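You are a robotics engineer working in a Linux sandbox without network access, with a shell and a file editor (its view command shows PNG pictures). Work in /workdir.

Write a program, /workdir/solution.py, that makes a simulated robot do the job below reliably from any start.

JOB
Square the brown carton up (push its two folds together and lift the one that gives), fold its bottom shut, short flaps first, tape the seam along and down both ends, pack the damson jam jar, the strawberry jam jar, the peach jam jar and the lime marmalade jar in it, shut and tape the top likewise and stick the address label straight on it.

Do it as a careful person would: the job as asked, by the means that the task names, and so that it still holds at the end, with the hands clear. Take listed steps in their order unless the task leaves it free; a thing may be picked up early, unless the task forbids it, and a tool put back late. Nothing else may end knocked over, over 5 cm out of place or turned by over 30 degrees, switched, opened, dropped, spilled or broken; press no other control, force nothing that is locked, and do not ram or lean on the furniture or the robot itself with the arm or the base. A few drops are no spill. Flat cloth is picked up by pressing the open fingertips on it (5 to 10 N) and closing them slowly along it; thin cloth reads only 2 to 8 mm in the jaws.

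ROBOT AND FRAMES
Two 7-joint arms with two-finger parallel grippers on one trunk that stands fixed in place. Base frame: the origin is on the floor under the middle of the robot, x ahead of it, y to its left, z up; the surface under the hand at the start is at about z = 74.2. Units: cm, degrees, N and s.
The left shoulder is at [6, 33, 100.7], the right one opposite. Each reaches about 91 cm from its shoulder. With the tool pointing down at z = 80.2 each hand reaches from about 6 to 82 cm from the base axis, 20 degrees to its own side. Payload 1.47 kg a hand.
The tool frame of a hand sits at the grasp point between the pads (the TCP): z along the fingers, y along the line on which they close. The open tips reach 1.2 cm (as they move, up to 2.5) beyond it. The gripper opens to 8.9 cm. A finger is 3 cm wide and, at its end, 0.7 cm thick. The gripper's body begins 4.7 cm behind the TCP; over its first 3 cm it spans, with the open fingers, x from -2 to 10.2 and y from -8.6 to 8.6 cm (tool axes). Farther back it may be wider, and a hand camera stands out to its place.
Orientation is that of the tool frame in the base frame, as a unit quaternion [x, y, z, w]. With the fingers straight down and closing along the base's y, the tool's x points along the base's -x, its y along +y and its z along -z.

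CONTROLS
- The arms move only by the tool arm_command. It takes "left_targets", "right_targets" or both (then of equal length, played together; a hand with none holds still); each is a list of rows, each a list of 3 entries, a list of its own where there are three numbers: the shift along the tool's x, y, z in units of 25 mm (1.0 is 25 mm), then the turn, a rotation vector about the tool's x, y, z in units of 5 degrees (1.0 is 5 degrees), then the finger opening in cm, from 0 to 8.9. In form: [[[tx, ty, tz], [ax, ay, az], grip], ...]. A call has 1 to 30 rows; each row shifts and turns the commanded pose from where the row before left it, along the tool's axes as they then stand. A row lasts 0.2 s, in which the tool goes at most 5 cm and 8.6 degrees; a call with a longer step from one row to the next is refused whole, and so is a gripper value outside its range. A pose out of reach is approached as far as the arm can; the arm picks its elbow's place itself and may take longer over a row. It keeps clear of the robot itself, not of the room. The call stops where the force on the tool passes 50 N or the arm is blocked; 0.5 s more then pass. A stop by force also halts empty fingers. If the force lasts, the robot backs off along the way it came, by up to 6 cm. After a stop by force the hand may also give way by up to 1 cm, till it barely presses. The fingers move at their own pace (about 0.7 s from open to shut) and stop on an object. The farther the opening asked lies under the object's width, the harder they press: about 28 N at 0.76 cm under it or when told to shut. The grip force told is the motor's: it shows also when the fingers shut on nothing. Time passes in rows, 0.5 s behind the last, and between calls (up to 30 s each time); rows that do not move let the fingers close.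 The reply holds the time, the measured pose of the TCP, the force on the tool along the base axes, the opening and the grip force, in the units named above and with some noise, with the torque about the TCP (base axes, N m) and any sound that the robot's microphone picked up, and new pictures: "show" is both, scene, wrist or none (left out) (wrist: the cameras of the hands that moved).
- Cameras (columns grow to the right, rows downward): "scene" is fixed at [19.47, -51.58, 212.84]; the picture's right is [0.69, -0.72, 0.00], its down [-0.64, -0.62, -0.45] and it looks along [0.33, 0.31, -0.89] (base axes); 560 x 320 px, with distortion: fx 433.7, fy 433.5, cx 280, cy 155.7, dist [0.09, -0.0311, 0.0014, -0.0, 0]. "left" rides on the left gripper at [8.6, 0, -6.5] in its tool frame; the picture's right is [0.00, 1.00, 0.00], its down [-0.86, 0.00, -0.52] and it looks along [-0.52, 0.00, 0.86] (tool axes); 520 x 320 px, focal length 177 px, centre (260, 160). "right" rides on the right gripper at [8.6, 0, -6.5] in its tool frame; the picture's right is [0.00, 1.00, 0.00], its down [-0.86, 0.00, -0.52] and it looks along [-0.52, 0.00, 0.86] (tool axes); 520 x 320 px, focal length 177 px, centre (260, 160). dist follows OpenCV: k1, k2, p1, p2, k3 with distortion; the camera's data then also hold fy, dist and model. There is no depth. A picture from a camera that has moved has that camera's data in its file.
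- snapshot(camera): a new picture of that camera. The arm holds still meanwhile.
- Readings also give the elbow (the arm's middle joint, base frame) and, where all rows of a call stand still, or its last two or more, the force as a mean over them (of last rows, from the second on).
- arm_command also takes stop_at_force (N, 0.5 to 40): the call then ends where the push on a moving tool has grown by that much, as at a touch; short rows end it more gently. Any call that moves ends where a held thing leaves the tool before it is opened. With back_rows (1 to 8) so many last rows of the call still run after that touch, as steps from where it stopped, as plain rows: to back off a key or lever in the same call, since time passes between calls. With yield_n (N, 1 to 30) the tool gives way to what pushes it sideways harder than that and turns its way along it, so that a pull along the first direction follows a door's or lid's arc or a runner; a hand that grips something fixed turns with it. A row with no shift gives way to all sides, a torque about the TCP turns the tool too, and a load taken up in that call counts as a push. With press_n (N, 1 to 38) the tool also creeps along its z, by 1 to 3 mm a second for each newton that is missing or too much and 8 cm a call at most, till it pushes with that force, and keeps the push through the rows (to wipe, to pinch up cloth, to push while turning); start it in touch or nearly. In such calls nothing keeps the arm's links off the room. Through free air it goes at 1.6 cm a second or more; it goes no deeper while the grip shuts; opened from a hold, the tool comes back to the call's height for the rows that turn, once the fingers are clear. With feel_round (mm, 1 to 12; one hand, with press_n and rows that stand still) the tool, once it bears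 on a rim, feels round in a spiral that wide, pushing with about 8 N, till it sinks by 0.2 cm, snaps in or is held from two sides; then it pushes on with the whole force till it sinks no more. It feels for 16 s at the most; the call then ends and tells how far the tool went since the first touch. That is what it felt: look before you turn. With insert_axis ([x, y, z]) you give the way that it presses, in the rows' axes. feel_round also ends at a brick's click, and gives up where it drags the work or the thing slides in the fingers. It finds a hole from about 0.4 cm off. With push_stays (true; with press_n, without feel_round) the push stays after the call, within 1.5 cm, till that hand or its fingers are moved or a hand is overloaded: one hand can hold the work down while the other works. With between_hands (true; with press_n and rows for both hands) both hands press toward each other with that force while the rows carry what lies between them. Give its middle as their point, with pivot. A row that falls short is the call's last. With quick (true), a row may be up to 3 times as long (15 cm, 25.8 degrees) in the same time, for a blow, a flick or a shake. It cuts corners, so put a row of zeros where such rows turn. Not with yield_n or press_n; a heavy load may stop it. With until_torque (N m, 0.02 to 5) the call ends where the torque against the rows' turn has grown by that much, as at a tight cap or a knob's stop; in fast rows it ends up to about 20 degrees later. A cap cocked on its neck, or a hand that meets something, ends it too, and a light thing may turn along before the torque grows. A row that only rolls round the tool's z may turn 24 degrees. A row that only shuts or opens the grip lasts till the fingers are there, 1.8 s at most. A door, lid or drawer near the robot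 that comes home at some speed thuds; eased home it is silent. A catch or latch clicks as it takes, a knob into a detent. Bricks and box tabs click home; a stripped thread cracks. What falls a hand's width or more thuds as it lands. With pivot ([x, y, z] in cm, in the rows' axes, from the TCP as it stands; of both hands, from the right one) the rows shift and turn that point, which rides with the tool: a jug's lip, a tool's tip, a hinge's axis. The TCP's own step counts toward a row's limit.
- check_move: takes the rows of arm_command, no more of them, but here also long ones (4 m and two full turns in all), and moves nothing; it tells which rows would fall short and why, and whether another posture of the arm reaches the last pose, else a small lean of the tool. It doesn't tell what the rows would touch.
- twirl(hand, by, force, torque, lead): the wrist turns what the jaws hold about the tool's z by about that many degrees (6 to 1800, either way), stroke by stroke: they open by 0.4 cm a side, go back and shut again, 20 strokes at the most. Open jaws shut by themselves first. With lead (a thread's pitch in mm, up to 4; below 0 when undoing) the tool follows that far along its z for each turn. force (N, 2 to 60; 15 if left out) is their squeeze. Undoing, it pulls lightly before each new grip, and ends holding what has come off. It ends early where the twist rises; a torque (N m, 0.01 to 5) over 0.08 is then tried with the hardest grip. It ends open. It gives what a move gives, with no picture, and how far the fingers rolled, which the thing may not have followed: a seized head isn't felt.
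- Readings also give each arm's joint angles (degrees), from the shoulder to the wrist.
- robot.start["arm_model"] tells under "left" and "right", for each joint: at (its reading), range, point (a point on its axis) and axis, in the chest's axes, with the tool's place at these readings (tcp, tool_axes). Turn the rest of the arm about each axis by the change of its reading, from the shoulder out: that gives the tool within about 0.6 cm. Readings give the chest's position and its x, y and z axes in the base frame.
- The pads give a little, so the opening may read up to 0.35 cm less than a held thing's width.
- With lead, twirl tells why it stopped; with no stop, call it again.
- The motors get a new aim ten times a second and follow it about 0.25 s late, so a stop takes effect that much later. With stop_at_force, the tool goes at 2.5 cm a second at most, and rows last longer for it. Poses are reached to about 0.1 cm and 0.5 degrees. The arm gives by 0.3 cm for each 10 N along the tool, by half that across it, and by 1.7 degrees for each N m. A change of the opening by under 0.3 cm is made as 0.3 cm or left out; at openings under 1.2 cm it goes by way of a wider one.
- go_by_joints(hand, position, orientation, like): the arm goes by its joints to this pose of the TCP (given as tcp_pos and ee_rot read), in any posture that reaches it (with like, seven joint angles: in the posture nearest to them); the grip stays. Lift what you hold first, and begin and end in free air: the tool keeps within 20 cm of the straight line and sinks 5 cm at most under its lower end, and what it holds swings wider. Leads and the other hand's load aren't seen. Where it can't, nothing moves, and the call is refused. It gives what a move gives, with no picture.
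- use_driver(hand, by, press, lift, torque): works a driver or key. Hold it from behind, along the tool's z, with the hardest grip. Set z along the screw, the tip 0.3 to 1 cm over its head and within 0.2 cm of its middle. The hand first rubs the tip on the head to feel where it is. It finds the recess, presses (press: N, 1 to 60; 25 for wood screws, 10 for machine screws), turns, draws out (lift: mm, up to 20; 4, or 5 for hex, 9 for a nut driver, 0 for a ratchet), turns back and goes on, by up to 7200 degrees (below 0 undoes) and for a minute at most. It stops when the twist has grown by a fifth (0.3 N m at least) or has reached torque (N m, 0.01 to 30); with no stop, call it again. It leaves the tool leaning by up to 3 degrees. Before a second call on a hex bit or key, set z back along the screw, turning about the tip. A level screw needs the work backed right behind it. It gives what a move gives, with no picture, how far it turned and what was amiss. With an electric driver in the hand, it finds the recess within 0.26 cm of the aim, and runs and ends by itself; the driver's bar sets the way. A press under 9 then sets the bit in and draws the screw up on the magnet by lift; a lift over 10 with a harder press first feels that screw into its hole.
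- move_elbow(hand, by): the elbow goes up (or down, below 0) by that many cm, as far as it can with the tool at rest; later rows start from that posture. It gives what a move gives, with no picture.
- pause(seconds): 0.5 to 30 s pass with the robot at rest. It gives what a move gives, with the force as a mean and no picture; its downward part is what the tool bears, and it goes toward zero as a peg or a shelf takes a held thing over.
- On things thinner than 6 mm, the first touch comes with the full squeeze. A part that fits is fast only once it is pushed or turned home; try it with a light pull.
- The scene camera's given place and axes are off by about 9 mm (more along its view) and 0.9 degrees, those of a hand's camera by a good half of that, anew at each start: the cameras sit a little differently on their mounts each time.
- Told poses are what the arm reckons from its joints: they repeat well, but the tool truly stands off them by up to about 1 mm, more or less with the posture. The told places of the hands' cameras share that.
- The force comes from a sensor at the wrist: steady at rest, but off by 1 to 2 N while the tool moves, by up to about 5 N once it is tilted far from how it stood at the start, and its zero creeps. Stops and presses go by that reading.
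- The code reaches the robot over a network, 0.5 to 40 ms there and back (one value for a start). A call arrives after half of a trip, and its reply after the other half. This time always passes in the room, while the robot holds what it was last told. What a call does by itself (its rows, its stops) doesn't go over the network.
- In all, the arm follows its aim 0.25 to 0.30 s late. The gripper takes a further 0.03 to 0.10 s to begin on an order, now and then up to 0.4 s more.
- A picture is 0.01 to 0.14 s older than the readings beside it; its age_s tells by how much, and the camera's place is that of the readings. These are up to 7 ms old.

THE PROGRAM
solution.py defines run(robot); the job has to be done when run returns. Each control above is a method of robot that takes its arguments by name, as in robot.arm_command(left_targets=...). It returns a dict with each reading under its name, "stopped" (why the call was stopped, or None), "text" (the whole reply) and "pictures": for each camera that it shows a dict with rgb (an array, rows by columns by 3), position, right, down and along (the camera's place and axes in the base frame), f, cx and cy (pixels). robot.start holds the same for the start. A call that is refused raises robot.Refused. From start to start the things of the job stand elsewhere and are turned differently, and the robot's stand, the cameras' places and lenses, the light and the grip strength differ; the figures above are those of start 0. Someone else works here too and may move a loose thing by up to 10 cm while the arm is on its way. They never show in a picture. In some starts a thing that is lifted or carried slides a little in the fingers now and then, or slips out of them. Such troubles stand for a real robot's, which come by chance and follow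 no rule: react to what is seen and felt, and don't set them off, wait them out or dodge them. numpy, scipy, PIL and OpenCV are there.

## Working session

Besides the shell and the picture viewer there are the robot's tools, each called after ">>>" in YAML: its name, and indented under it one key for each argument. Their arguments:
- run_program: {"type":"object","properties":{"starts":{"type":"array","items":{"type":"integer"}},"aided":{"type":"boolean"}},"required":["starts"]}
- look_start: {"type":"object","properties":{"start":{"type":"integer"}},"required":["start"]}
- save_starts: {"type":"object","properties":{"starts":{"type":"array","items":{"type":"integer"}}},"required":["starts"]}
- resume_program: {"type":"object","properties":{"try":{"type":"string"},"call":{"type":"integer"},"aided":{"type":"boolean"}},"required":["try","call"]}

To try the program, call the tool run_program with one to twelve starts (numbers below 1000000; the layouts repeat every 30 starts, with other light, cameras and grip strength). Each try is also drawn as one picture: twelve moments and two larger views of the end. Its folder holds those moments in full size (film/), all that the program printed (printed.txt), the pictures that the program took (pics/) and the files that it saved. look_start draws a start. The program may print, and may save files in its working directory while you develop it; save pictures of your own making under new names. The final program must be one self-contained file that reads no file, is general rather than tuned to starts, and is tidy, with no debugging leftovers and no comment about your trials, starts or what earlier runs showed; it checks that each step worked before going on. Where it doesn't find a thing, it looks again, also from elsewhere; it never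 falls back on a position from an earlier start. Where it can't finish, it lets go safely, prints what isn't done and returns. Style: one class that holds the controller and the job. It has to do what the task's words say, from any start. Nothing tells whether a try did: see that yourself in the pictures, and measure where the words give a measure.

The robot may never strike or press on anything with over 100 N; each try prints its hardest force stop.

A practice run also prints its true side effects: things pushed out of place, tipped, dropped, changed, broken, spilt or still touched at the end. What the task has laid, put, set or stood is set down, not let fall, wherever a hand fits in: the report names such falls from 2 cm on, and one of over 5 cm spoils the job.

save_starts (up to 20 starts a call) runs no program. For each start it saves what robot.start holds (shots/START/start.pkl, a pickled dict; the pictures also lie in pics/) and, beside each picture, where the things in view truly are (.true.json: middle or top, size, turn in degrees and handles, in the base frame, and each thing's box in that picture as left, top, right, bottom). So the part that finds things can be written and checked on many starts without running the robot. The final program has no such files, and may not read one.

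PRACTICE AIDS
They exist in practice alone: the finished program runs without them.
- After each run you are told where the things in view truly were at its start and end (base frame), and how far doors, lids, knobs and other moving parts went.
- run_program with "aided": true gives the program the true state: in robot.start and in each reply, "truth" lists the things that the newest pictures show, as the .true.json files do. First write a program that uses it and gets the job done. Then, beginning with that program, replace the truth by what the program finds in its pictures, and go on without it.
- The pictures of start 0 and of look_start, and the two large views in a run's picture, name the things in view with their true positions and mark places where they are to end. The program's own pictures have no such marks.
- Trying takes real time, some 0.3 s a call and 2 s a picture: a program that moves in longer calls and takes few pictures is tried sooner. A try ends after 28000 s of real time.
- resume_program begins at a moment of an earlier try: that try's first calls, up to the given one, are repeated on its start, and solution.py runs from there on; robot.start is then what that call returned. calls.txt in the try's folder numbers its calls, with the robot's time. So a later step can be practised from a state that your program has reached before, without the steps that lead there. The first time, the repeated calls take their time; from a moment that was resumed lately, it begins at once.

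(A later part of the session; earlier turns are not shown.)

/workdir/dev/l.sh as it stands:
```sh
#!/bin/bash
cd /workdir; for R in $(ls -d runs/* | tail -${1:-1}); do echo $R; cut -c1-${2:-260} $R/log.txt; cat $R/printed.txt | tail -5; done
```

>>> run_program:
  starts: [42,49,50,59]
  aided: true

```text
start 42: the program ran to its end; ended at 38 s after 21 calls; force stops 0; side effects: none; picture: runs/048_start42/film.png
truly, at the start (base frame, cm): brown carton middle [60.9, -15.5, 74.4], turned -66.0 degrees; damson jam jar middle [54.4, 24.7, 77.1], turned -80.0 degrees; brown carton inside top [57.3, -17.1, 81.5], turned -66.0 degrees; strawberry jam jar middle [55.7, 6.3, 77.1], turned 39.0 degrees; peach jam jar middle [66.1, 25.8, 77.1], turned 80.0 degrees; lime marmalade jar middle [58.2, 15.3, 77.1], turned -108.0 degrees; address label middle [74.0, 12.6, 81.5], turned -83.0 degrees; brown carton left bottom flap middle [52.6, -15.9, 75.0], turned to 0.0 degrees (shut 90.0, open 0.0); brown carton front bottom flap middle [53.5, -18.8, 74.4], turned to 0.0 degrees (shut 90.0, open 0.0); brown carton left wall middle [59.7, -12.7, 75.0], turned to 2.0 degrees (shut 90.0, open 0.0); brown carton back bottom flap middle [59.2, -31.5, 75.3], turned to 0.0 degrees (shut 90.0, open 0.0); brown carton left top flap middle [66.7, -9.5, 75.0], turned to 0.0 degrees (shut 90.0, open 0.0); brown carton back wall middle [66.6, -28.2, 75.3], turned to 178.0 degrees (shut 90.0, open 0.0); brown carton front top flap middle [68.3, -12.1, 74.4], turned to 0.0 degrees (shut 90.0, open 0.0); brown carton back top flap middle [74.0, -24.9, 75.3], turned to 0.0 degrees (shut 90.0, open 0.0); label feeder middle [76.6, 12.9, 77.7], turned -83.0 degrees
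truly, at the end (base frame, cm): brown carton middle [60.9, -15.5, 74.4], turned -66.0 degrees; damson jam jar middle [54.4, 24.7, 77.1], turned -80.0 degrees; brown carton inside top [57.3, -17.1, 81.5], turned -66.0 degrees; strawberry jam jar middle [55.7, 6.3, 77.1], turned 39.0 degrees; peach jam jar middle [66.1, 25.8, 77.1], turned 80.0 degrees; lime marmalade jar middle [58.2, 15.3, 77.1], turned -108.0 degrees; address label middle [74.0, 12.6, 81.5], turned -83.0 degrees; brown carton left top flap middle [66.7, -9.5, 75.0], turned to 0.0 degrees (shut 90.0, open 0.0); brown carton left wall middle [59.7, -12.7, 75.0], turned to 2.0 degrees (shut 90.0, open 0.0); label feeder middle [76.6, 12.9, 77.7], turned -83.0 degrees; brown carton left bottom flap middle [52.6, -15.9, 75.0], turned to 0.0 degrees (shut 90.0, open 0.0); brown carton front top flap middle [68.3, -12.1, 74.4], turned to 0.0 degrees (shut 90.0, open 0.0); brown carton front bottom flap middle [53.5, -18.8, 74.4], turned to 0.0 degrees (shut 90.0, open 0.0); brown carton back top flap middle [74.0, -24.9, 75.3], turned to 0.0 degrees (shut 90.0, open 0.0); brown carton back wall middle [66.6, -28.2, 75.3], turned to 178.0 degrees (shut 90.0, open 0.0); brown carton back bottom flap middle [59.2, -31.5, 75.3], turned to 0.0 degrees (shut 90.0, open 0.0)
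truly, parts that move: brown carton left bottom flap turns from 90 (shut) to 0 (open) degrees: 0 at the start, 0 to 0 on the way, 0 at the end; brown carton front bottom flap turns from 90 (shut) to 0 (open) degrees: 0 at the start, 0 to 0 on the way, 0 at the end; brown carton left wall turns from 90 (shut) to 0 (open) degrees: 2 at the start, 2 to 2 on the way, 2 at the end; brown carton back bottom flap turns from 90 (shut) to 0 (open) degrees: 0 at the start, 0 to 0 on the way, 0 at the end; brown carton left top flap turns from 90 (shut) to 0 (open) degrees: 0 at the start, 0 to 0 on the way, 0 at the end; brown carton back wall turns from 90 (shut) to 0 (open) degrees: 178 at the start, 178 to 178 on the way, 178 at the end; brown carton front top flap turns from 90 (shut) to 0 (open) degrees: 0 at the start, 0 to 0 on the way, 0 at the end; brown carton back top flap turns from 90 (shut) to 0 (open) degrees: 0 at the start, 0 to 0 on the way, 0 at the end

start 49: the program ran to its end; ended at 12 s after 5 calls; force stops 0; side effects: none; picture: runs/048_start49/film.png
truly, at the start (base frame, cm): damson jam jar middle [65.0, 21.2, 77.1], turned 55.0 degrees; brown carton inside top [62.8, -12.0, 81.5], turned -89.0 degrees; strawberry jam jar middle [65.4, 10.8, 77.1], turned 173.0 degrees; peach jam jar middle [74.9, 24.1, 77.1], turned 25.0 degrees; lime marmalade jar middle [74.5, 10.0, 77.1], turned 81.0 degrees; address label middle [86.0, 13.0, 81.5], turned -90.0 degrees; brown carton left bottom flap middle [58.9, -9.0, 75.0], turned to 0.0 degrees (shut 90.0, open 0.0); brown carton front bottom flap middle [58.6, -12.0, 74.4], turned to 0.0 degrees (shut 90.0, open 0.0); brown carton back bottom flap middle [58.8, -26.0,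 75.3], turned to 0.0 degrees (shut 90.0, open 0.0); brown carton left wall middle [66.7, -8.9, 75.0], turned to 2.0 degrees (shut 90.0, open 0.0)
truly, at the end (base frame, cm): damson jam jar middle [65.0, 21.2, 77.1], turned 55.0 degrees; brown carton inside top [62.8, -12.0, 81.5], turned -89.0 degrees; strawberry jam jar middle [65.4, 10.8, 77.1], turned 173.0 degrees; peach jam jar middle [74.9, 24.1, 77.1], turned 25.0 degrees; lime marmalade jar middle [74.5, 10.0, 77.1], turned 81.0 degrees; address label middle [86.0, 13.0, 81.5], turned -90.0 degrees; brown carton left wall middle [66.7, -8.9, 75.0], turned to 2.0 degrees (shut 90.0, open 0.0); brown carton left top flap middle [74.4, -8.8, 75.0], turned to 0.0 degrees (shut 90.0, open 0.0); brown carton front top flap middle [74.9, -11.8, 74.4], turned to 0.0 degrees (shut 90.0, open 0.0); brown carton left bottom flap middle [58.9, -9.0, 75.0], turned to 0.0 degrees (shut 90.0, open 0.0); brown carton front bottom flap middle [58.6, -12.0, 74.4], turned to 0.0 degrees (shut 90.0, open 0.0); brown carton back wall middle [66.9, -25.9, 75.3], turned to 178.0 degrees (shut 90.0, open 0.0); brown carton back top flap middle [75.0, -25.8, 75.3], turned to 0.0 degrees (shut 90.0, open 0.0); brown carton back bottom flap middle [58.8, -26.0, 75.3], turned to 0.0 degrees (shut 90.0, open 0.0); label feeder middle [88.6, 13.0, 77.7], turned -90.0 degrees
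truly, parts that move: brown carton left bottom flap turns from 90 (shut) to 0 (open) degrees: 0 at the start, 0 to 0 on the way, 0 at the end; brown carton front bottom flap turns from 90 (shut) to 0 (open) degrees: 0 at the start, 0 to 0 on the way, 0 at the end; brown carton back bottom flap turns from 90 (shut) to 0 (open) degrees: 0 at the start, 0 to 0 on the way, 0 at the end; brown carton left wall turns from 90 (shut) to 0 (open) degrees: 2 at the start, 2 to 2 on the way, 2 at the end; brown carton back wall turns from 90 (shut) to 0 (open) degrees: 178 at the start, 178 to 178 on the way, 178 at the end; brown carton back top flap turns from 90 (shut) to 0 (open) degrees: 0 at the start, 0 to 0 on the way, 0 at the end; brown carton left top flap turns from 90 (shut) to 0 (open) degrees: 0 at the start, 0 to 0 on the way, 0 at the end; brown carton front top flap turns from 90 (shut) to 0 (open) degrees: 0 at the start, 0 to 0 on the way, 0 at the end
GAVE UP a hand could not reach its place

start 50: the program ran to its end; ended at 38 s after 21 calls; force stops 0; side effects: none; picture: runs/048_start50/film.png
truly, at the start (base frame, cm): damson jam jar middle [59.3, 4.7, 77.1], turned 158.0 degrees; brown carton inside top [63.3, -27.0, 81.5], turned -88.0 degrees; strawberry jam jar middle [58.8, -4.7, 77.1], turned -127.0 degrees; peach jam jar middle [66.9, 11.2, 77.1], turned -7.0 degrees; lime marmalade jar middle [69.8, -2.0, 77.1], turned 8.0 degrees; address label middle [80.7, -0.5, 81.5], turned -89.0 degrees; brown carton left bottom flap middle [59.4, -24.1, 75.0], turned to 0.0 degrees (shut 90.0, open 0.0); brown carton front bottom flap middle [59.1, -27.1, 74.4], turned to 0.0 degrees (shut 90.0, open 0.0); brown carton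 back bottom flap middle [59.6, -41.1, 75.3], turned to 0.0 degrees (shut 90.0, open 0.0); brown carton left wall middle [67.1, -23.8, 75.0], turned to 2.0 degrees (shut 90.0, open 0.0)
truly, at the end (base frame, cm): brown carton middle [67.3, -26.8, 74.4], turned -88.0 degrees; damson jam jar middle [59.3, 4.7, 77.1], turned 158.0 degrees; brown carton inside top [63.3, -27.0, 81.5], turned -88.0 degrees; strawberry jam jar middle [58.8, -4.7, 77.1], turned -127.0 degrees; peach jam jar middle [66.9, 11.2, 77.1], turned -7.0 degrees; lime marmalade jar middle [69.8, -2.0, 77.1], turned 8.0 degrees; address label middle [80.7, -0.5, 81.5], turned -89.0 degrees; brown carton left bottom flap middle [59.4, -24.1, 75.0], turned to 0.0 degrees (shut 90.0, open 0.0); brown carton left wall middle [67.1, -23.8, 75.0], turned to 2.0 degrees (shut 90.0, open 0.0); label feeder middle [83.3, -0.5, 77.7], turned -89.0 degrees; brown carton front bottom flap middle [59.1, -27.1, 74.4], turned to 0.0 degrees (shut 90.0, open 0.0); brown carton left top flap middle [74.9, -23.5, 75.0], turned to 0.0 degrees (shut 90.0, open 0.0); brown carton front top flap middle [75.4, -26.5, 74.4], turned to 0.0 degrees (shut 90.0, open 0.0); brown carton back bottom flap middle [59.6, -41.1, 75.3], turned to 0.0 degrees (shut 90.0, open 0.0); brown carton back wall middle [67.8, -40.8, 75.3], turned to 178.0 degrees (shut 90.0, open 0.0); brown carton back top flap middle [75.9, -40.5, 75.3], turned to 0.0 degrees (shut 90.0, open 0.0)
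truly, parts that move: brown carton left bottom flap turns from 90 (shut) to 0 (open) degrees: 0 at the start, 0 to 0 on the way, 0 at the end; brown carton front bottom flap turns from 90 (shut) to 0 (open) degrees: 0 at the start, 0 to 0 on the way, 0 at the end; brown carton back bottom flap turns from 90 (shut) to 0 (open) degrees: 0 at the start, 0 to 0 on the way, 0 at the end; brown carton left wall turns from 90 (shut) to 0 (open) degrees: 2 at the start, 2 to 2 on the way, 2 at the end; brown carton back wall turns from 90 (shut) to 0 (open) degrees: 178 at the start, 178 to 178 on the way, 178 at the end; brown carton left top flap turns from 90 (shut) to 0 (open) degrees: 0 at the start, 0 to 0 on the way, 0 at the end; brown carton front top flap turns from 90 (shut) to 0 (open) degrees: 0 at the start, 0 to 0 on the way, 0 at the end; brown carton back top flap turns from 90 (shut) to 0 (open) degrees: 0 at the start, 0 to 0 on the way, 0 at the end

start 59: the program ran to its end; ended at 35 s after 21 calls; force stops 0; side effects: none; picture: runs/048_start59/film.png
truly, at the start (base frame, cm): damson jam jar middle [49.4, 6.7, 77.1], turned 110.0 degrees; brown carton inside top [51.8, -27.2, 81.5], turned -71.0 degrees; strawberry jam jar middle [42.0, 2.2, 77.1], turned 86.0 degrees; peach jam jar middle [63.7, 17.0, 77.1], turned -143.0 degrees; lime marmalade jar middle [50.9, -1.8, 77.1], turned -91.0 degrees; address label middle [64.7, 4.3, 81.5], turned -82.0 degrees; brown carton left wall middle [54.5, -23.0, 75.0], turned to 2.0 degrees (shut 90.0, open 0.0); brown carton left top flap middle [61.9, -20.5, 75.0], turned to 0.0 degrees (shut 90.0, open 0.0); brown carton front top flap middle [63.2, -23.3, 74.4], turned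 to 0.0 degrees (shut 90.0, open 0.0); brown carton left bottom flap middle [47.2, -25.5, 75.0], turned to 0.0 degrees (shut 90.0, open 0.0); brown carton front bottom flap middle [47.8, -28.5, 74.4], turned to 0.0 degrees (shut 90.0, open 0.0); brown carton back wall middle [60.0, -39.1, 75.3], turned to 178.0 degrees (shut 90.0, open 0.0); brown carton back top flap middle [67.7, -36.5, 75.3], turned to 0.0 degrees (shut 90.0, open 0.0); brown carton back bottom flap middle [52.3, -41.8, 75.3], turned to 0.0 degrees (shut 90.0, open 0.0); carton leaflet middle [86.4, -48.0, 87.3], turned -90.0 degrees; label feeder middle [67.3, 4.7, 77.7], turned -82.0 degrees
truly, at the end (base frame, cm): brown carton middle [55.5, -25.9, 74.4], turned -71.0 degrees; damson jam jar middle [49.4, 6.7, 77.1], turned 110.0 degrees; brown carton inside top [51.8, -27.2, 81.5], turned -71.0 degrees; strawberry jam jar middle [42.0, 2.2, 77.1], turned 86.0 degrees; peach jam jar middle [63.7, 17.0, 77.1], turned -143.0 degrees; lime marmalade jar middle [50.9, -1.8, 77.1], turned -91.0 degrees; address label middle [64.7, 4.3, 81.5], turned -82.0 degrees; label feeder middle [67.3, 4.7, 77.7], turned -82.0 degrees; brown carton left bottom flap middle [47.2, -25.5, 75.0], turned to 0.0 degrees (shut 90.0, open 0.0); brown carton left wall middle [54.5, -23.0, 75.0], turned to 2.0 degrees (shut 90.0, open 0.0); brown carton left top flap middle [61.9, -20.5, 75.0], turned to 0.0 degrees (shut 90.0, open 0.0); brown carton front bottom flap middle [47.8, -28.5, 74.4], turned to 0.0 degrees (shut 90.0, open 0.0); brown carton front top flap middle [63.2, -23.3, 74.4], turned to 0.0 degrees (shut 90.0, open 0.0); brown carton back bottom flap middle [52.3, -41.8, 75.3], turned to 0.0 degrees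 (shut 90.0, open 0.0); brown carton back wall middle [60.0, -39.1, 75.3], turned to 178.0 degrees (shut 90.0, open 0.0); brown carton back top flap middle [67.7, -36.5, 75.3], turned to 0.0 degrees (shut 90.0, open 0.0)
truly, parts that move: brown carton left wall turns from 90 (shut) to 0 (open) degrees: 2 at the start, 2 to 2 on the way, 2 at the end; brown carton left top flap turns from 90 (shut) to 0 (open) degrees: 0 at the start, 0 to 0 on the way, 0 at the end; brown carton front top flap turns from 90 (shut) to 0 (open) degrees: 0 at the start, 0 to 0 on the way, 0 at the end; brown carton left bottom flap turns from 90 (shut) to 0 (open) degrees: 0 at the start, 0 to 0 on the way, 0 at the end; brown carton front bottom flap turns from 90 (shut) to 0 (open) degrees: 0 at the start, 0 to 0 on the way, 0 at the end; brown carton back wall turns from 90 (shut) to 0 (open) degrees: 178 at the start, 178 to 178 on the way, 178 at the end; brown carton back top flap turns from 90 (shut) to 0 (open) degrees: 0 at the start, 0 to 0 on the way, 0 at the end; brown carton back bottom flap turns from 90 (shut) to 0 (open) degrees: 0 at the start, 0 to 0 on the way, 0 at the end
```

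```bash
cd /workdir; dev/l.sh 4 190
```

```text
runs/048_start42
9 calibrated [ 66.23 -17.84   0.34  -0.23  -0.1   -0.81   0.18   0.39  -0.39  -0.63   0.06  -0.88  -0.21   0.02   0.43] 0.78
9 fit damson jam jar [54.12 24.38] 0.78
9 fit strawberry jam jar [55.44  6.24] 0.75
9 fit peach jam jar [65.44 25.28] 0.86
9 fit lime marmalade jar [57.93 15.15] 0.77
cpu 4.798191753999999 {'left': array([0.92, 1.  , 1.09], dtype=float32), 'right': array([0.96, 0.97, 1.08], dtype=float32)}
10 carton fit [ 64.07 -21.95 -64.6    0.     0.  ] 0.97
12 carton fit [ 64.04 -22.01 -64.74   0.     0.  ] 0.97
12 gun fit [ 68.23 -52.46   2.9 ] 0.83
14 gun fit [ 67.65 -52.62   2.97] 0.86
17 label fit [73.61 12.52  6.68] 0.96
17 fit damson jam jar None 0
17 fit strawberry jam jar [55.77  6.53] 0.75
17 fit peach jam jar [65.49 25.28] 0.86
17 fit lime marmalade jar [58.3  15.23] 0.76
19 fit damson jam jar [54.23 24.64] 0.72
21 fit strawberry jam jar [55.61  6.21] 0.71
cpu 6.346525347
runs/048_start49
  !! 5  ['right hand out of reach, approached as far as the arm can: row 14 (row 14: the arm is stretched; short by 0.7 cm and 3.0 degrees)'] [[6, -23, 5, 114, 2, 88, 12], [24, 51, 5, 24, -2
GAVE UP a hand could not reach its place
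GAVE UP a hand could not reach its place
runs/048_start50
9 calibrated [ 71.17 -32.97   0.01  -0.19   0.38   0.08  -0.34   0.63  -0.29  -0.45  -0.15   0.21   0.11   0.35   0.67] 0.76
9 fit damson jam jar [59.98  5.44] 0.84
9 fit strawberry jam jar [59.52 -3.99] 0.77
9 fit peach jam jar [66.26  9.35] 0.19
9 fit lime marmalade jar [70.52 -1.3 ] 0.83
cpu 5.047523696 {'left': array([0.91, 1.01, 1.1 ], dtype=float32), 'right': array([0.94, 0.98, 1.09], dtype=float32)}
10 carton fit [ 67.55 -33.6  -87.2    0.     0.  ] 0.98
12 carton fit [ 67.54 -33.72 -87.06   0.     0.  ] 0.97
12 gun fit [ 71.58 -66.26   6.61] 0.84
14 gun fit [ 71.21 -66.14   7.2 ] 0.88
17 label fit [81.57 -0.12  0.59] 0.89
17 fit damson jam jar [59.45  5.67] 0.89
17 fit strawberry jam jar [59.11 -4.12] 0.79
17 fit peach jam jar [66.85 11.56] 0.17
17 fit lime marmalade jar [70.18 -1.44] 0.82
19 fit damson jam jar [59.83  5.  ] 0.8
21 fit strawberry jam jar [59.47 -4.35] 0.82
cpu 6.577564662
runs/048_start59
9 calibrated [ 56.1  -28.1    1.69  -0.11   0.61   0.25   0.43   1.74  -1.66   0.02  -0.01  -0.93  -0.02   0.67  -1.32] 0.94
9 fit damson jam jar [48.35  6.41] 0.82
9 fit strawberry jam jar [41.21  1.87] 0.78
9 fit peach jam jar [61.94 16.73] 0.88
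9 fit lime marmalade jar [50.1  -1.87] 0.72
cpu 5.322546718 {'left': array([0.96, 1.  , 1.04], dtype=float32), 'right': array([0.98, 0.99, 1.04], dtype=float32)}
10 carton fit [ 58.17 -32.59 -69.22   0.     0.  ] 0.97
12 carton fit [ 58.08 -32.46 -69.17   0.     0.  ] 0.97
12 gun fit [ 60.15 -63.05   7.55] 0.85
14 gun fit [ 58.99 -62.85   7.38] 0.89
17 label fit None 0
17 fit damson jam jar [48.64  6.04] 0.79
17 fit strawberry jam jar [41.49  1.62] 0.74
17 fit peach jam jar [62.23 16.23] 0.86
17 fit lime marmalade jar [50.41 -2.2 ] 0.75
19 fit damson jam jar [48.76  6.45] 0.78
21 fit strawberry jam jar [41.4   2.09] 0.77
cpu 6.781341222
```

```bash
cd /workdir && ls dev && wc -l dev/*.py && cat dev/b.sh dev/l.sh dev/m.sh dev/ed.py && cat dev/p0_head.py dev/p0_shapes.py
```

```text
b.sh
core.py
dbg.py
dry.py
dryjob.py
ed.py
fitik.py
flap.py
gun.py
kin.py
l.sh
m.sh
mont.py
old
p0_head.py
p0_shapes.py
p1_motion.py
p2_vision.py
p3_box.py
p4_tape.py
p6_run.py
shots.py
study.py
study2.py
study3.py
truth.py
vis.py
x1.py
x2.py
x3.py
   75 dev/core.py
   34 dev/dbg.py
  114 dev/dry.py
    6 dev/dryjob.py
    5 dev/ed.py
   29 dev/fitik.py
   53 dev/flap.py
   12 dev/gun.py
   27 dev/kin.py
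   11 dev/mont.py
  121 dev/p0_head.py
  122 dev/p0_shapes.py
  134 dev/p1_motion.py
  194 dev/p2_vision.py
  264 dev/p3_box.py
  120 dev/p4_tape.py
   10 dev/p6_run.py
    5 dev/shots.py
   28 dev/study.py
   21 dev/study2.py
   14 dev/study3.py
   51 dev/truth.py
   35 dev/vis.py
    6 dev/x1.py
    8 dev/x2.py
    9 dev/x3.py
 1508 total
#!/bin/bash
cd /workdir; cat dev/p[0-9]_*.py dev/truth.py "$@" > solution.py; python3 -m py_compile solution.py
#!/bin/bash
cd /workdir; for R in $(ls -d runs/* | tail -${1:-1}); do echo $R; cut -c1-${2:-260} $R/log.txt; cat $R/printed.txt | tail -5; done
#!/bin/bash
# montage of the last run's pictures: m.sh cols scale glob...
cd /workdir; R=$(ls -d runs/* | tail -1); c=$1; s=$2; shift 2; F=""
for g in "$@"; do F="$F $(ls $R/pics/$g 2>/dev/null)"; done; rm -f v/a.png; python3 dev/mont.py v/a.png $c $s $F
def sub(f,old,new):
    f='/workdir/dev/'+f; s=open(f).read(); assert s.count(old)==1,(f,s.count(old),old); open(f,'w').write(s.replace(old,new))
def between(f,first,last,new):
    """replace from the text `first` up to (not including) the text `last` (None: end)"""
    f='/workdir/dev/'+f; s=open(f).read(); a=s.index(first); b=len(s) if last is None else s.index(last,a+1); open(f,'w').write(s[:a]+new+s[b:])
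"""Square up a flat carton, tape its bottom, pack four jars, tape its top and stick the label on.

Units are cm, degrees and N in the robot's base frame. A pose is (TCP position, tool axes, finger opening).
The carton's frame: u runs along its length from its left end to its right end, v across it away from the
robot; s, t and h are distances along u, v and upward from the middle of its walls.
"""
import itertools
import re

import cv2
import numpy as np
from scipy.spatial.transform import Rotation

X, Y, Z = np.eye(3)
HANDS = ('left', 'right')
SIDE = {'left': 1, 'right': -1}

# The robot.
SHOULDER = {'left': np.array([6, 33, 100.7]), 'right': np.array([6, -33, 100.7])}
CAMERA_PLACE, CAMERA_TILT = np.array([8.6, 0, -6.5]), -31
WRIST_LENGTH = 24.7
ARM_GIVE, WRIST_GIVE = 0.05, 2.8e-4  # cm for each N, and radians for each N cm
DOWN = np.diag([1.0, -1.0, -1.0])  # fingers down, camera on the far side
REST = {'left': np.array([40.0, 24, 112]), 'right': np.array([46.0, -36, 114])}
ELBOW_UP = [0, -10, 0, 110, 0, 80, 0]
ELBOW_OUT = {'left': [-40, 50, 75, 110, 30, 30, -20], 'right': [-70, 35, 65, 115, 30, 55, -40]}

# The carton. Heights are from the middle of its walls.
HALF_LENGTH, HALF_WIDTH, FLAP, CARD = 10.0, 7.0, 7.0, 0.38
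SHORT_HINGE, LONG_HINGE, LID = 4.2, 4.58, 4.96
FLAT_HALF_LENGTH = 17.2
MAT_TOP = 74.2
MIDDLE_HEIGHT = {'flat': 0.55, 'lying': 7.38, 'on flaps': 11.58, 'upright': 4.96}

# The tape gun, from the middle of its outline: along it toward the roller, and across it toward the roll.
GUN_GRIP, GUN_ROLLER, GUN_ROLL = np.array([-5.2, -1.74, 0.25]), np.array([14.1, -5.0, 0]), np.array([4.1, 0.95, 0])
GUN_HEIGHT, GUN_LEAN, GUN_SAG, ROLLER_RADIUS = 76.9, 42, 46.5, 1.2

JARS = ('damson jam jar', 'strawberry jam jar', 'peach jam jar', 'lime marmalade jar')
JAR_RADIUS, JAR_HEIGHT, TABLE_TOP = 2.5, 6.2, 74.0
LABEL_HALF_SIZE, LABEL_HEIGHT = np.array([5.7, 4.6, 0]), 81.5
MAT_HALF_SIZE = np.array([16, 22, 0])

# Ranges of hue and saturation.
COLOURS = {'card': ((17, 50), (0.27, 1)), 'mat': ((122, 190), (0.2, 1)), 'red': ((-15, 15), (0.45, 1)),
           'grey': ((0, 360), (0, 0.24)), 'damson jam jar': ((255, 335), (0.33, 1)),
           'strawberry jam jar': ((-15, 14), (0.5, 1)), 'peach jam jar': ((16, 42), (0.54, 1)),
           'lime marmalade jar': ((58, 120), (0.35, 1))}


def sin(degrees):
    return np.sin(np.radians(degrees))


def cos(degrees):
    return np.cos(np.radians(degrees))


def unit(vector):
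    return np.asarray(vector, float) / np.linalg.norm(vector)


def heading(degrees):
    return np.array([cos(degrees), sin(degrees), 0.0])


def bearing(vector):
    return np.degrees(np.arctan2(vector[1], vector[0]))


def turned(axis, degrees):
    return cv2.Rodrigues(unit(axis) * np.radians(degrees))[0]


def turn_vector(matrix):
    return np.degrees(cv2.Rodrigues(matrix)[0].ravel())


def tool_axes(fingers, camera):
    """Tool axes with the fingers along one direction and the camera's side toward another."""
    z = unit(fingers)
    x = unit(camera - z * (camera @ z))
    return np.column_stack([x, np.cross(z, x), z])


def leaning(toward, tilt, camera):
    """Tool axes with the fingers down and the wrist leaning toward a level direction."""
    return tool_axes(-sin(tilt) * unit(toward) - cos(tilt) * Z, camera)


def finger_reach(opening):
    """How far the fingertips stand beyond the TCP."""
    return 1.2 + 1.3 * np.sqrt(max(0.0, 1 - (opening / 8.9) ** 2.2))


def by_tips(tips, axes, opening=0.0):
    return tips - finger_reach(opening) * axes[:, 2], axes, opening


def moved(pose, shift):
    return (pose[0] + shift, *pose[1:])


def swing_and_twist(hand, axes):
    """Tool axes as a swing of the fingers from straight down and a twist about them, within the wrist's range."""
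    across = np.cross(-Z, axes[:, 2])
    size = np.linalg.norm(across)
    swing = across / size * np.arctan2(size, -axes[2, 2]) if size > 1e-9 else np.zeros(3)
    rest = DOWN @ cv2.Rodrigues(swing)[0].T @ axes
    twist = bearing(rest[:, 0])
    return swing, twist + 360 * SIDE[hand] * (twist * SIDE[hand] < -172)


def reach_left_over(hand, pose):
    """How much farther the arm could stretch at this pose."""
    arm = pose[0] - WRIST_LENGTH * pose[1][:, 2] - SHOULDER[hand]
    along = unit(arm) @ pose[1][:, 2]
    return np.sqrt(64.9 ** 2 - (7.6 * along) ** 2) + 7.6 * np.sqrt(1 - along ** 2) - np.linalg.norm(arm)



# A solid is a set of points that stands for its convex hull, and a shape is a list of solids.

def block(middle, half, axes=np.eye(3)):
    return middle + (np.array(list(itertools.product((-1, 1), repeat=3))) * half) @ axes.T


def drum(middle, radius, half_height):
    return np.array([middle + radius * heading(a) + z * Z for a in range(0, 360, 10) for z in (-half_height, half_height)])


def placed(shape, place, axes):
    return [place + solid @ axes.T for solid in shape]


def carton_shape(stance, skew=0.0, splay=0.0, shut=False):
    """The carton about its middle. Its end walls are `skew` out of square; its upper long flaps lean out by `splay`."""
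    if stance == 'flat':
        return [block(-0.1 * Z, [FLAT_HALF_LENGTH, LONG_HINGE + FLAP, 0.45])]
    low = -LID if stance == 'upright' else -LONG_HINGE - FLAP
    s, t = HALF_LENGTH + CARD, HALF_WIDTH + CARD
    if shut:
        shape = [block((LID + low) / 2 * Z, [s, t, (LID - low) / 2])]
    else:
        shape = [block(-SHORT_HINGE * Z, [s, t, 0])] if stance == 'upright' else []
        for side in (-1, 1):
            wall, flap = side * (t - CARD / 2) * Y, cos(splay) * Z + side * sin(splay) * Y
            shape += [block(wall + (LONG_HINGE + low) / 2 * Z, [s, CARD / 2, (LONG_HINGE - low) / 2]),
                      block(wall + LONG_HINGE * Z + FLAP / 2 * flap, [HALF_LENGTH, CARD / 2, FLAP / 2],
                            np.column_stack([X, np.cross(flap, X), flap])),
                      block(side * (s - CARD / 2) * X + (SHORT_HINGE + FLAP + low) / 2 * Z,
                            [CARD / 2, HALF_WIDTH, (SHORT_HINGE + FLAP - low) / 2])]
    shear = np.column_stack([X, sin(skew) * X + cos(skew) * Y, Z])
    return placed(shape, np.zeros(3), turned(X, 90) @ shear if stance == 'lying' else shear)


def gun_shape():
    """The red parts of the tape gun: the core of its roll and its handle."""
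    return [drum(GUN_ROLL + 2.6 * Z, 3.7, 0.05), block([-9.2, GUN_GRIP[1], GUN_GRIP[2]], [6.1, 1.05, 1.4])]


def hand_shape(opening):
    """The two fingers, their links, and then the rest of the hand."""
    return ([block([0, side * (opening / 2 + 0.8), finger_reach(opening) - 3], [1.9, 1.3, 3.5]) for side in (-1, 1)]
            + [block([0, side * (opening / 4 + 4), -4.5], [2.2, 2.6, 2.2]) for side in (-1, 1)]
            + [block([0, 0, -16], [5, 6, 11.5]), block([8, 0, -7.5], [3, 5, 2.5])])


def project(view, points):
    local = (points - view['place']) @ view['axes']
    return view['centre'] + view['f'] * local[..., :2] / np.maximum(local[..., 2:], 0.5)


def on_level(view, pixels, height):
    """Where the rays through some pixels meet a level plane."""
    rays = np.insert((pixels - view['centre']) / view['f'], 2, 1, axis=-1) @ view['axes'].T
    return view['place'] + rays * (height - view['place'][2]) / np.minimum(rays[..., 2:], -1e-3)


def drawn(view, shape):
    """How much of each pixel a shape covers."""
    rows, columns = view['hsv'].shape[:2]
    canvas = np.zeros((2 * rows, 2 * columns), np.uint8)
    for solid in shape:
        if ((solid - view['place']) @ view['axes'][:, 2]).max() > 1:
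            cv2.fillConvexPoly(canvas, cv2.convexHull(np.int32(32 * project(view, solid) - 8)), 255, shift=4)
    return cv2.resize(canvas, (columns, rows), interpolation=cv2.INTER_AREA).astype(np.float32) / 255


def coloured(view, colour):
    (first, last), (palest, deepest) = COLOURS[colour]
    hue, saturation, value = cv2.split(view['hsv'])
    return ((hue - first) % 360 < last - first) & (saturation >= palest) & (saturation <= deepest) & (value > 0.12)


def grown(mask, pixels):
    return cv2.dilate(mask.astype(np.uint8), np.ones((2 * pixels + 1,) * 2, np.uint8)) > 0


def patches(mask, least):
    """The pixels of each connected patch of a mask, the largest first."""
    _, labels, stats, _ = cv2.connectedComponentsWithStats(grown(~grown(~mask, 1), 1).astype(np.uint8))
    order = [index for index in 1 + np.argsort(-stats[1:, 4]) if stats[index, 4] >= least]
    return [np.argwhere(labels == index)[:, ::-1] + 0.5 for index in order]


def corrected(view, error):
    """A view with its camera shifted along, and turned about, its own axes."""
    return {**view, 'place': view['place'] + view['axes'] @ error[:3],
            'axes': view['axes'] @ cv2.Rodrigues(np.radians(error[3:]))[0]}


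def fit(targets, model, guess, spread, blurs=(12, 5, 2)):
    """The values with which a model's outlines lie best on what pictures show, and how well they agree (0 to 1).

    A target is (pixels that show the thing, pixels that count); the model gives a drawing for each target.
    `spread` says how far the values may be from the guess, in cm or degrees.
    """
    def misfit(values, blur):
        parts = [cv2.resize((drawing - seen) * counts, None, fx=1.5 / blur, fy=1.5 / blur, interpolation=cv2.INTER_AREA)
                 for drawing, (seen, counts) in zip(model(values), targets)]
        parts = [cv2.GaussianBlur(part, (0, 0), 1.5).ravel() for part in parts]
        return np.r_[np.concatenate(parts) * np.sqrt(blur), (values - guess) / spread]

    best = np.array(guess, float)
    for blur in blurs:
        steps = np.eye(len(best)) * 0.2 * np.sqrt(blur)
        for _ in range(6):
            slopes = np.column_stack([(misfit(best + step, blur) - misfit(best - step, blur)) / (2 * step.max())
                                      for step in steps])
            change = np.linalg.lstsq(slopes, -misfit(best, blur), rcond=None)[0]
            best += change
            if np.abs(change).max() < 0.02 * blur:
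                break
    both = either = 0
    for drawing, (seen, counts) in zip(model(best), targets):
        inside = drawing > 0.5
        near = grown(inside, 1 + int(0.1 * np.sqrt(inside.sum()))) & counts
        both += (inside & seen & counts).sum()
        either += max(((inside | seen) & near).sum(), 0.4 * inside.sum(), 30)
    return best, both / either
```

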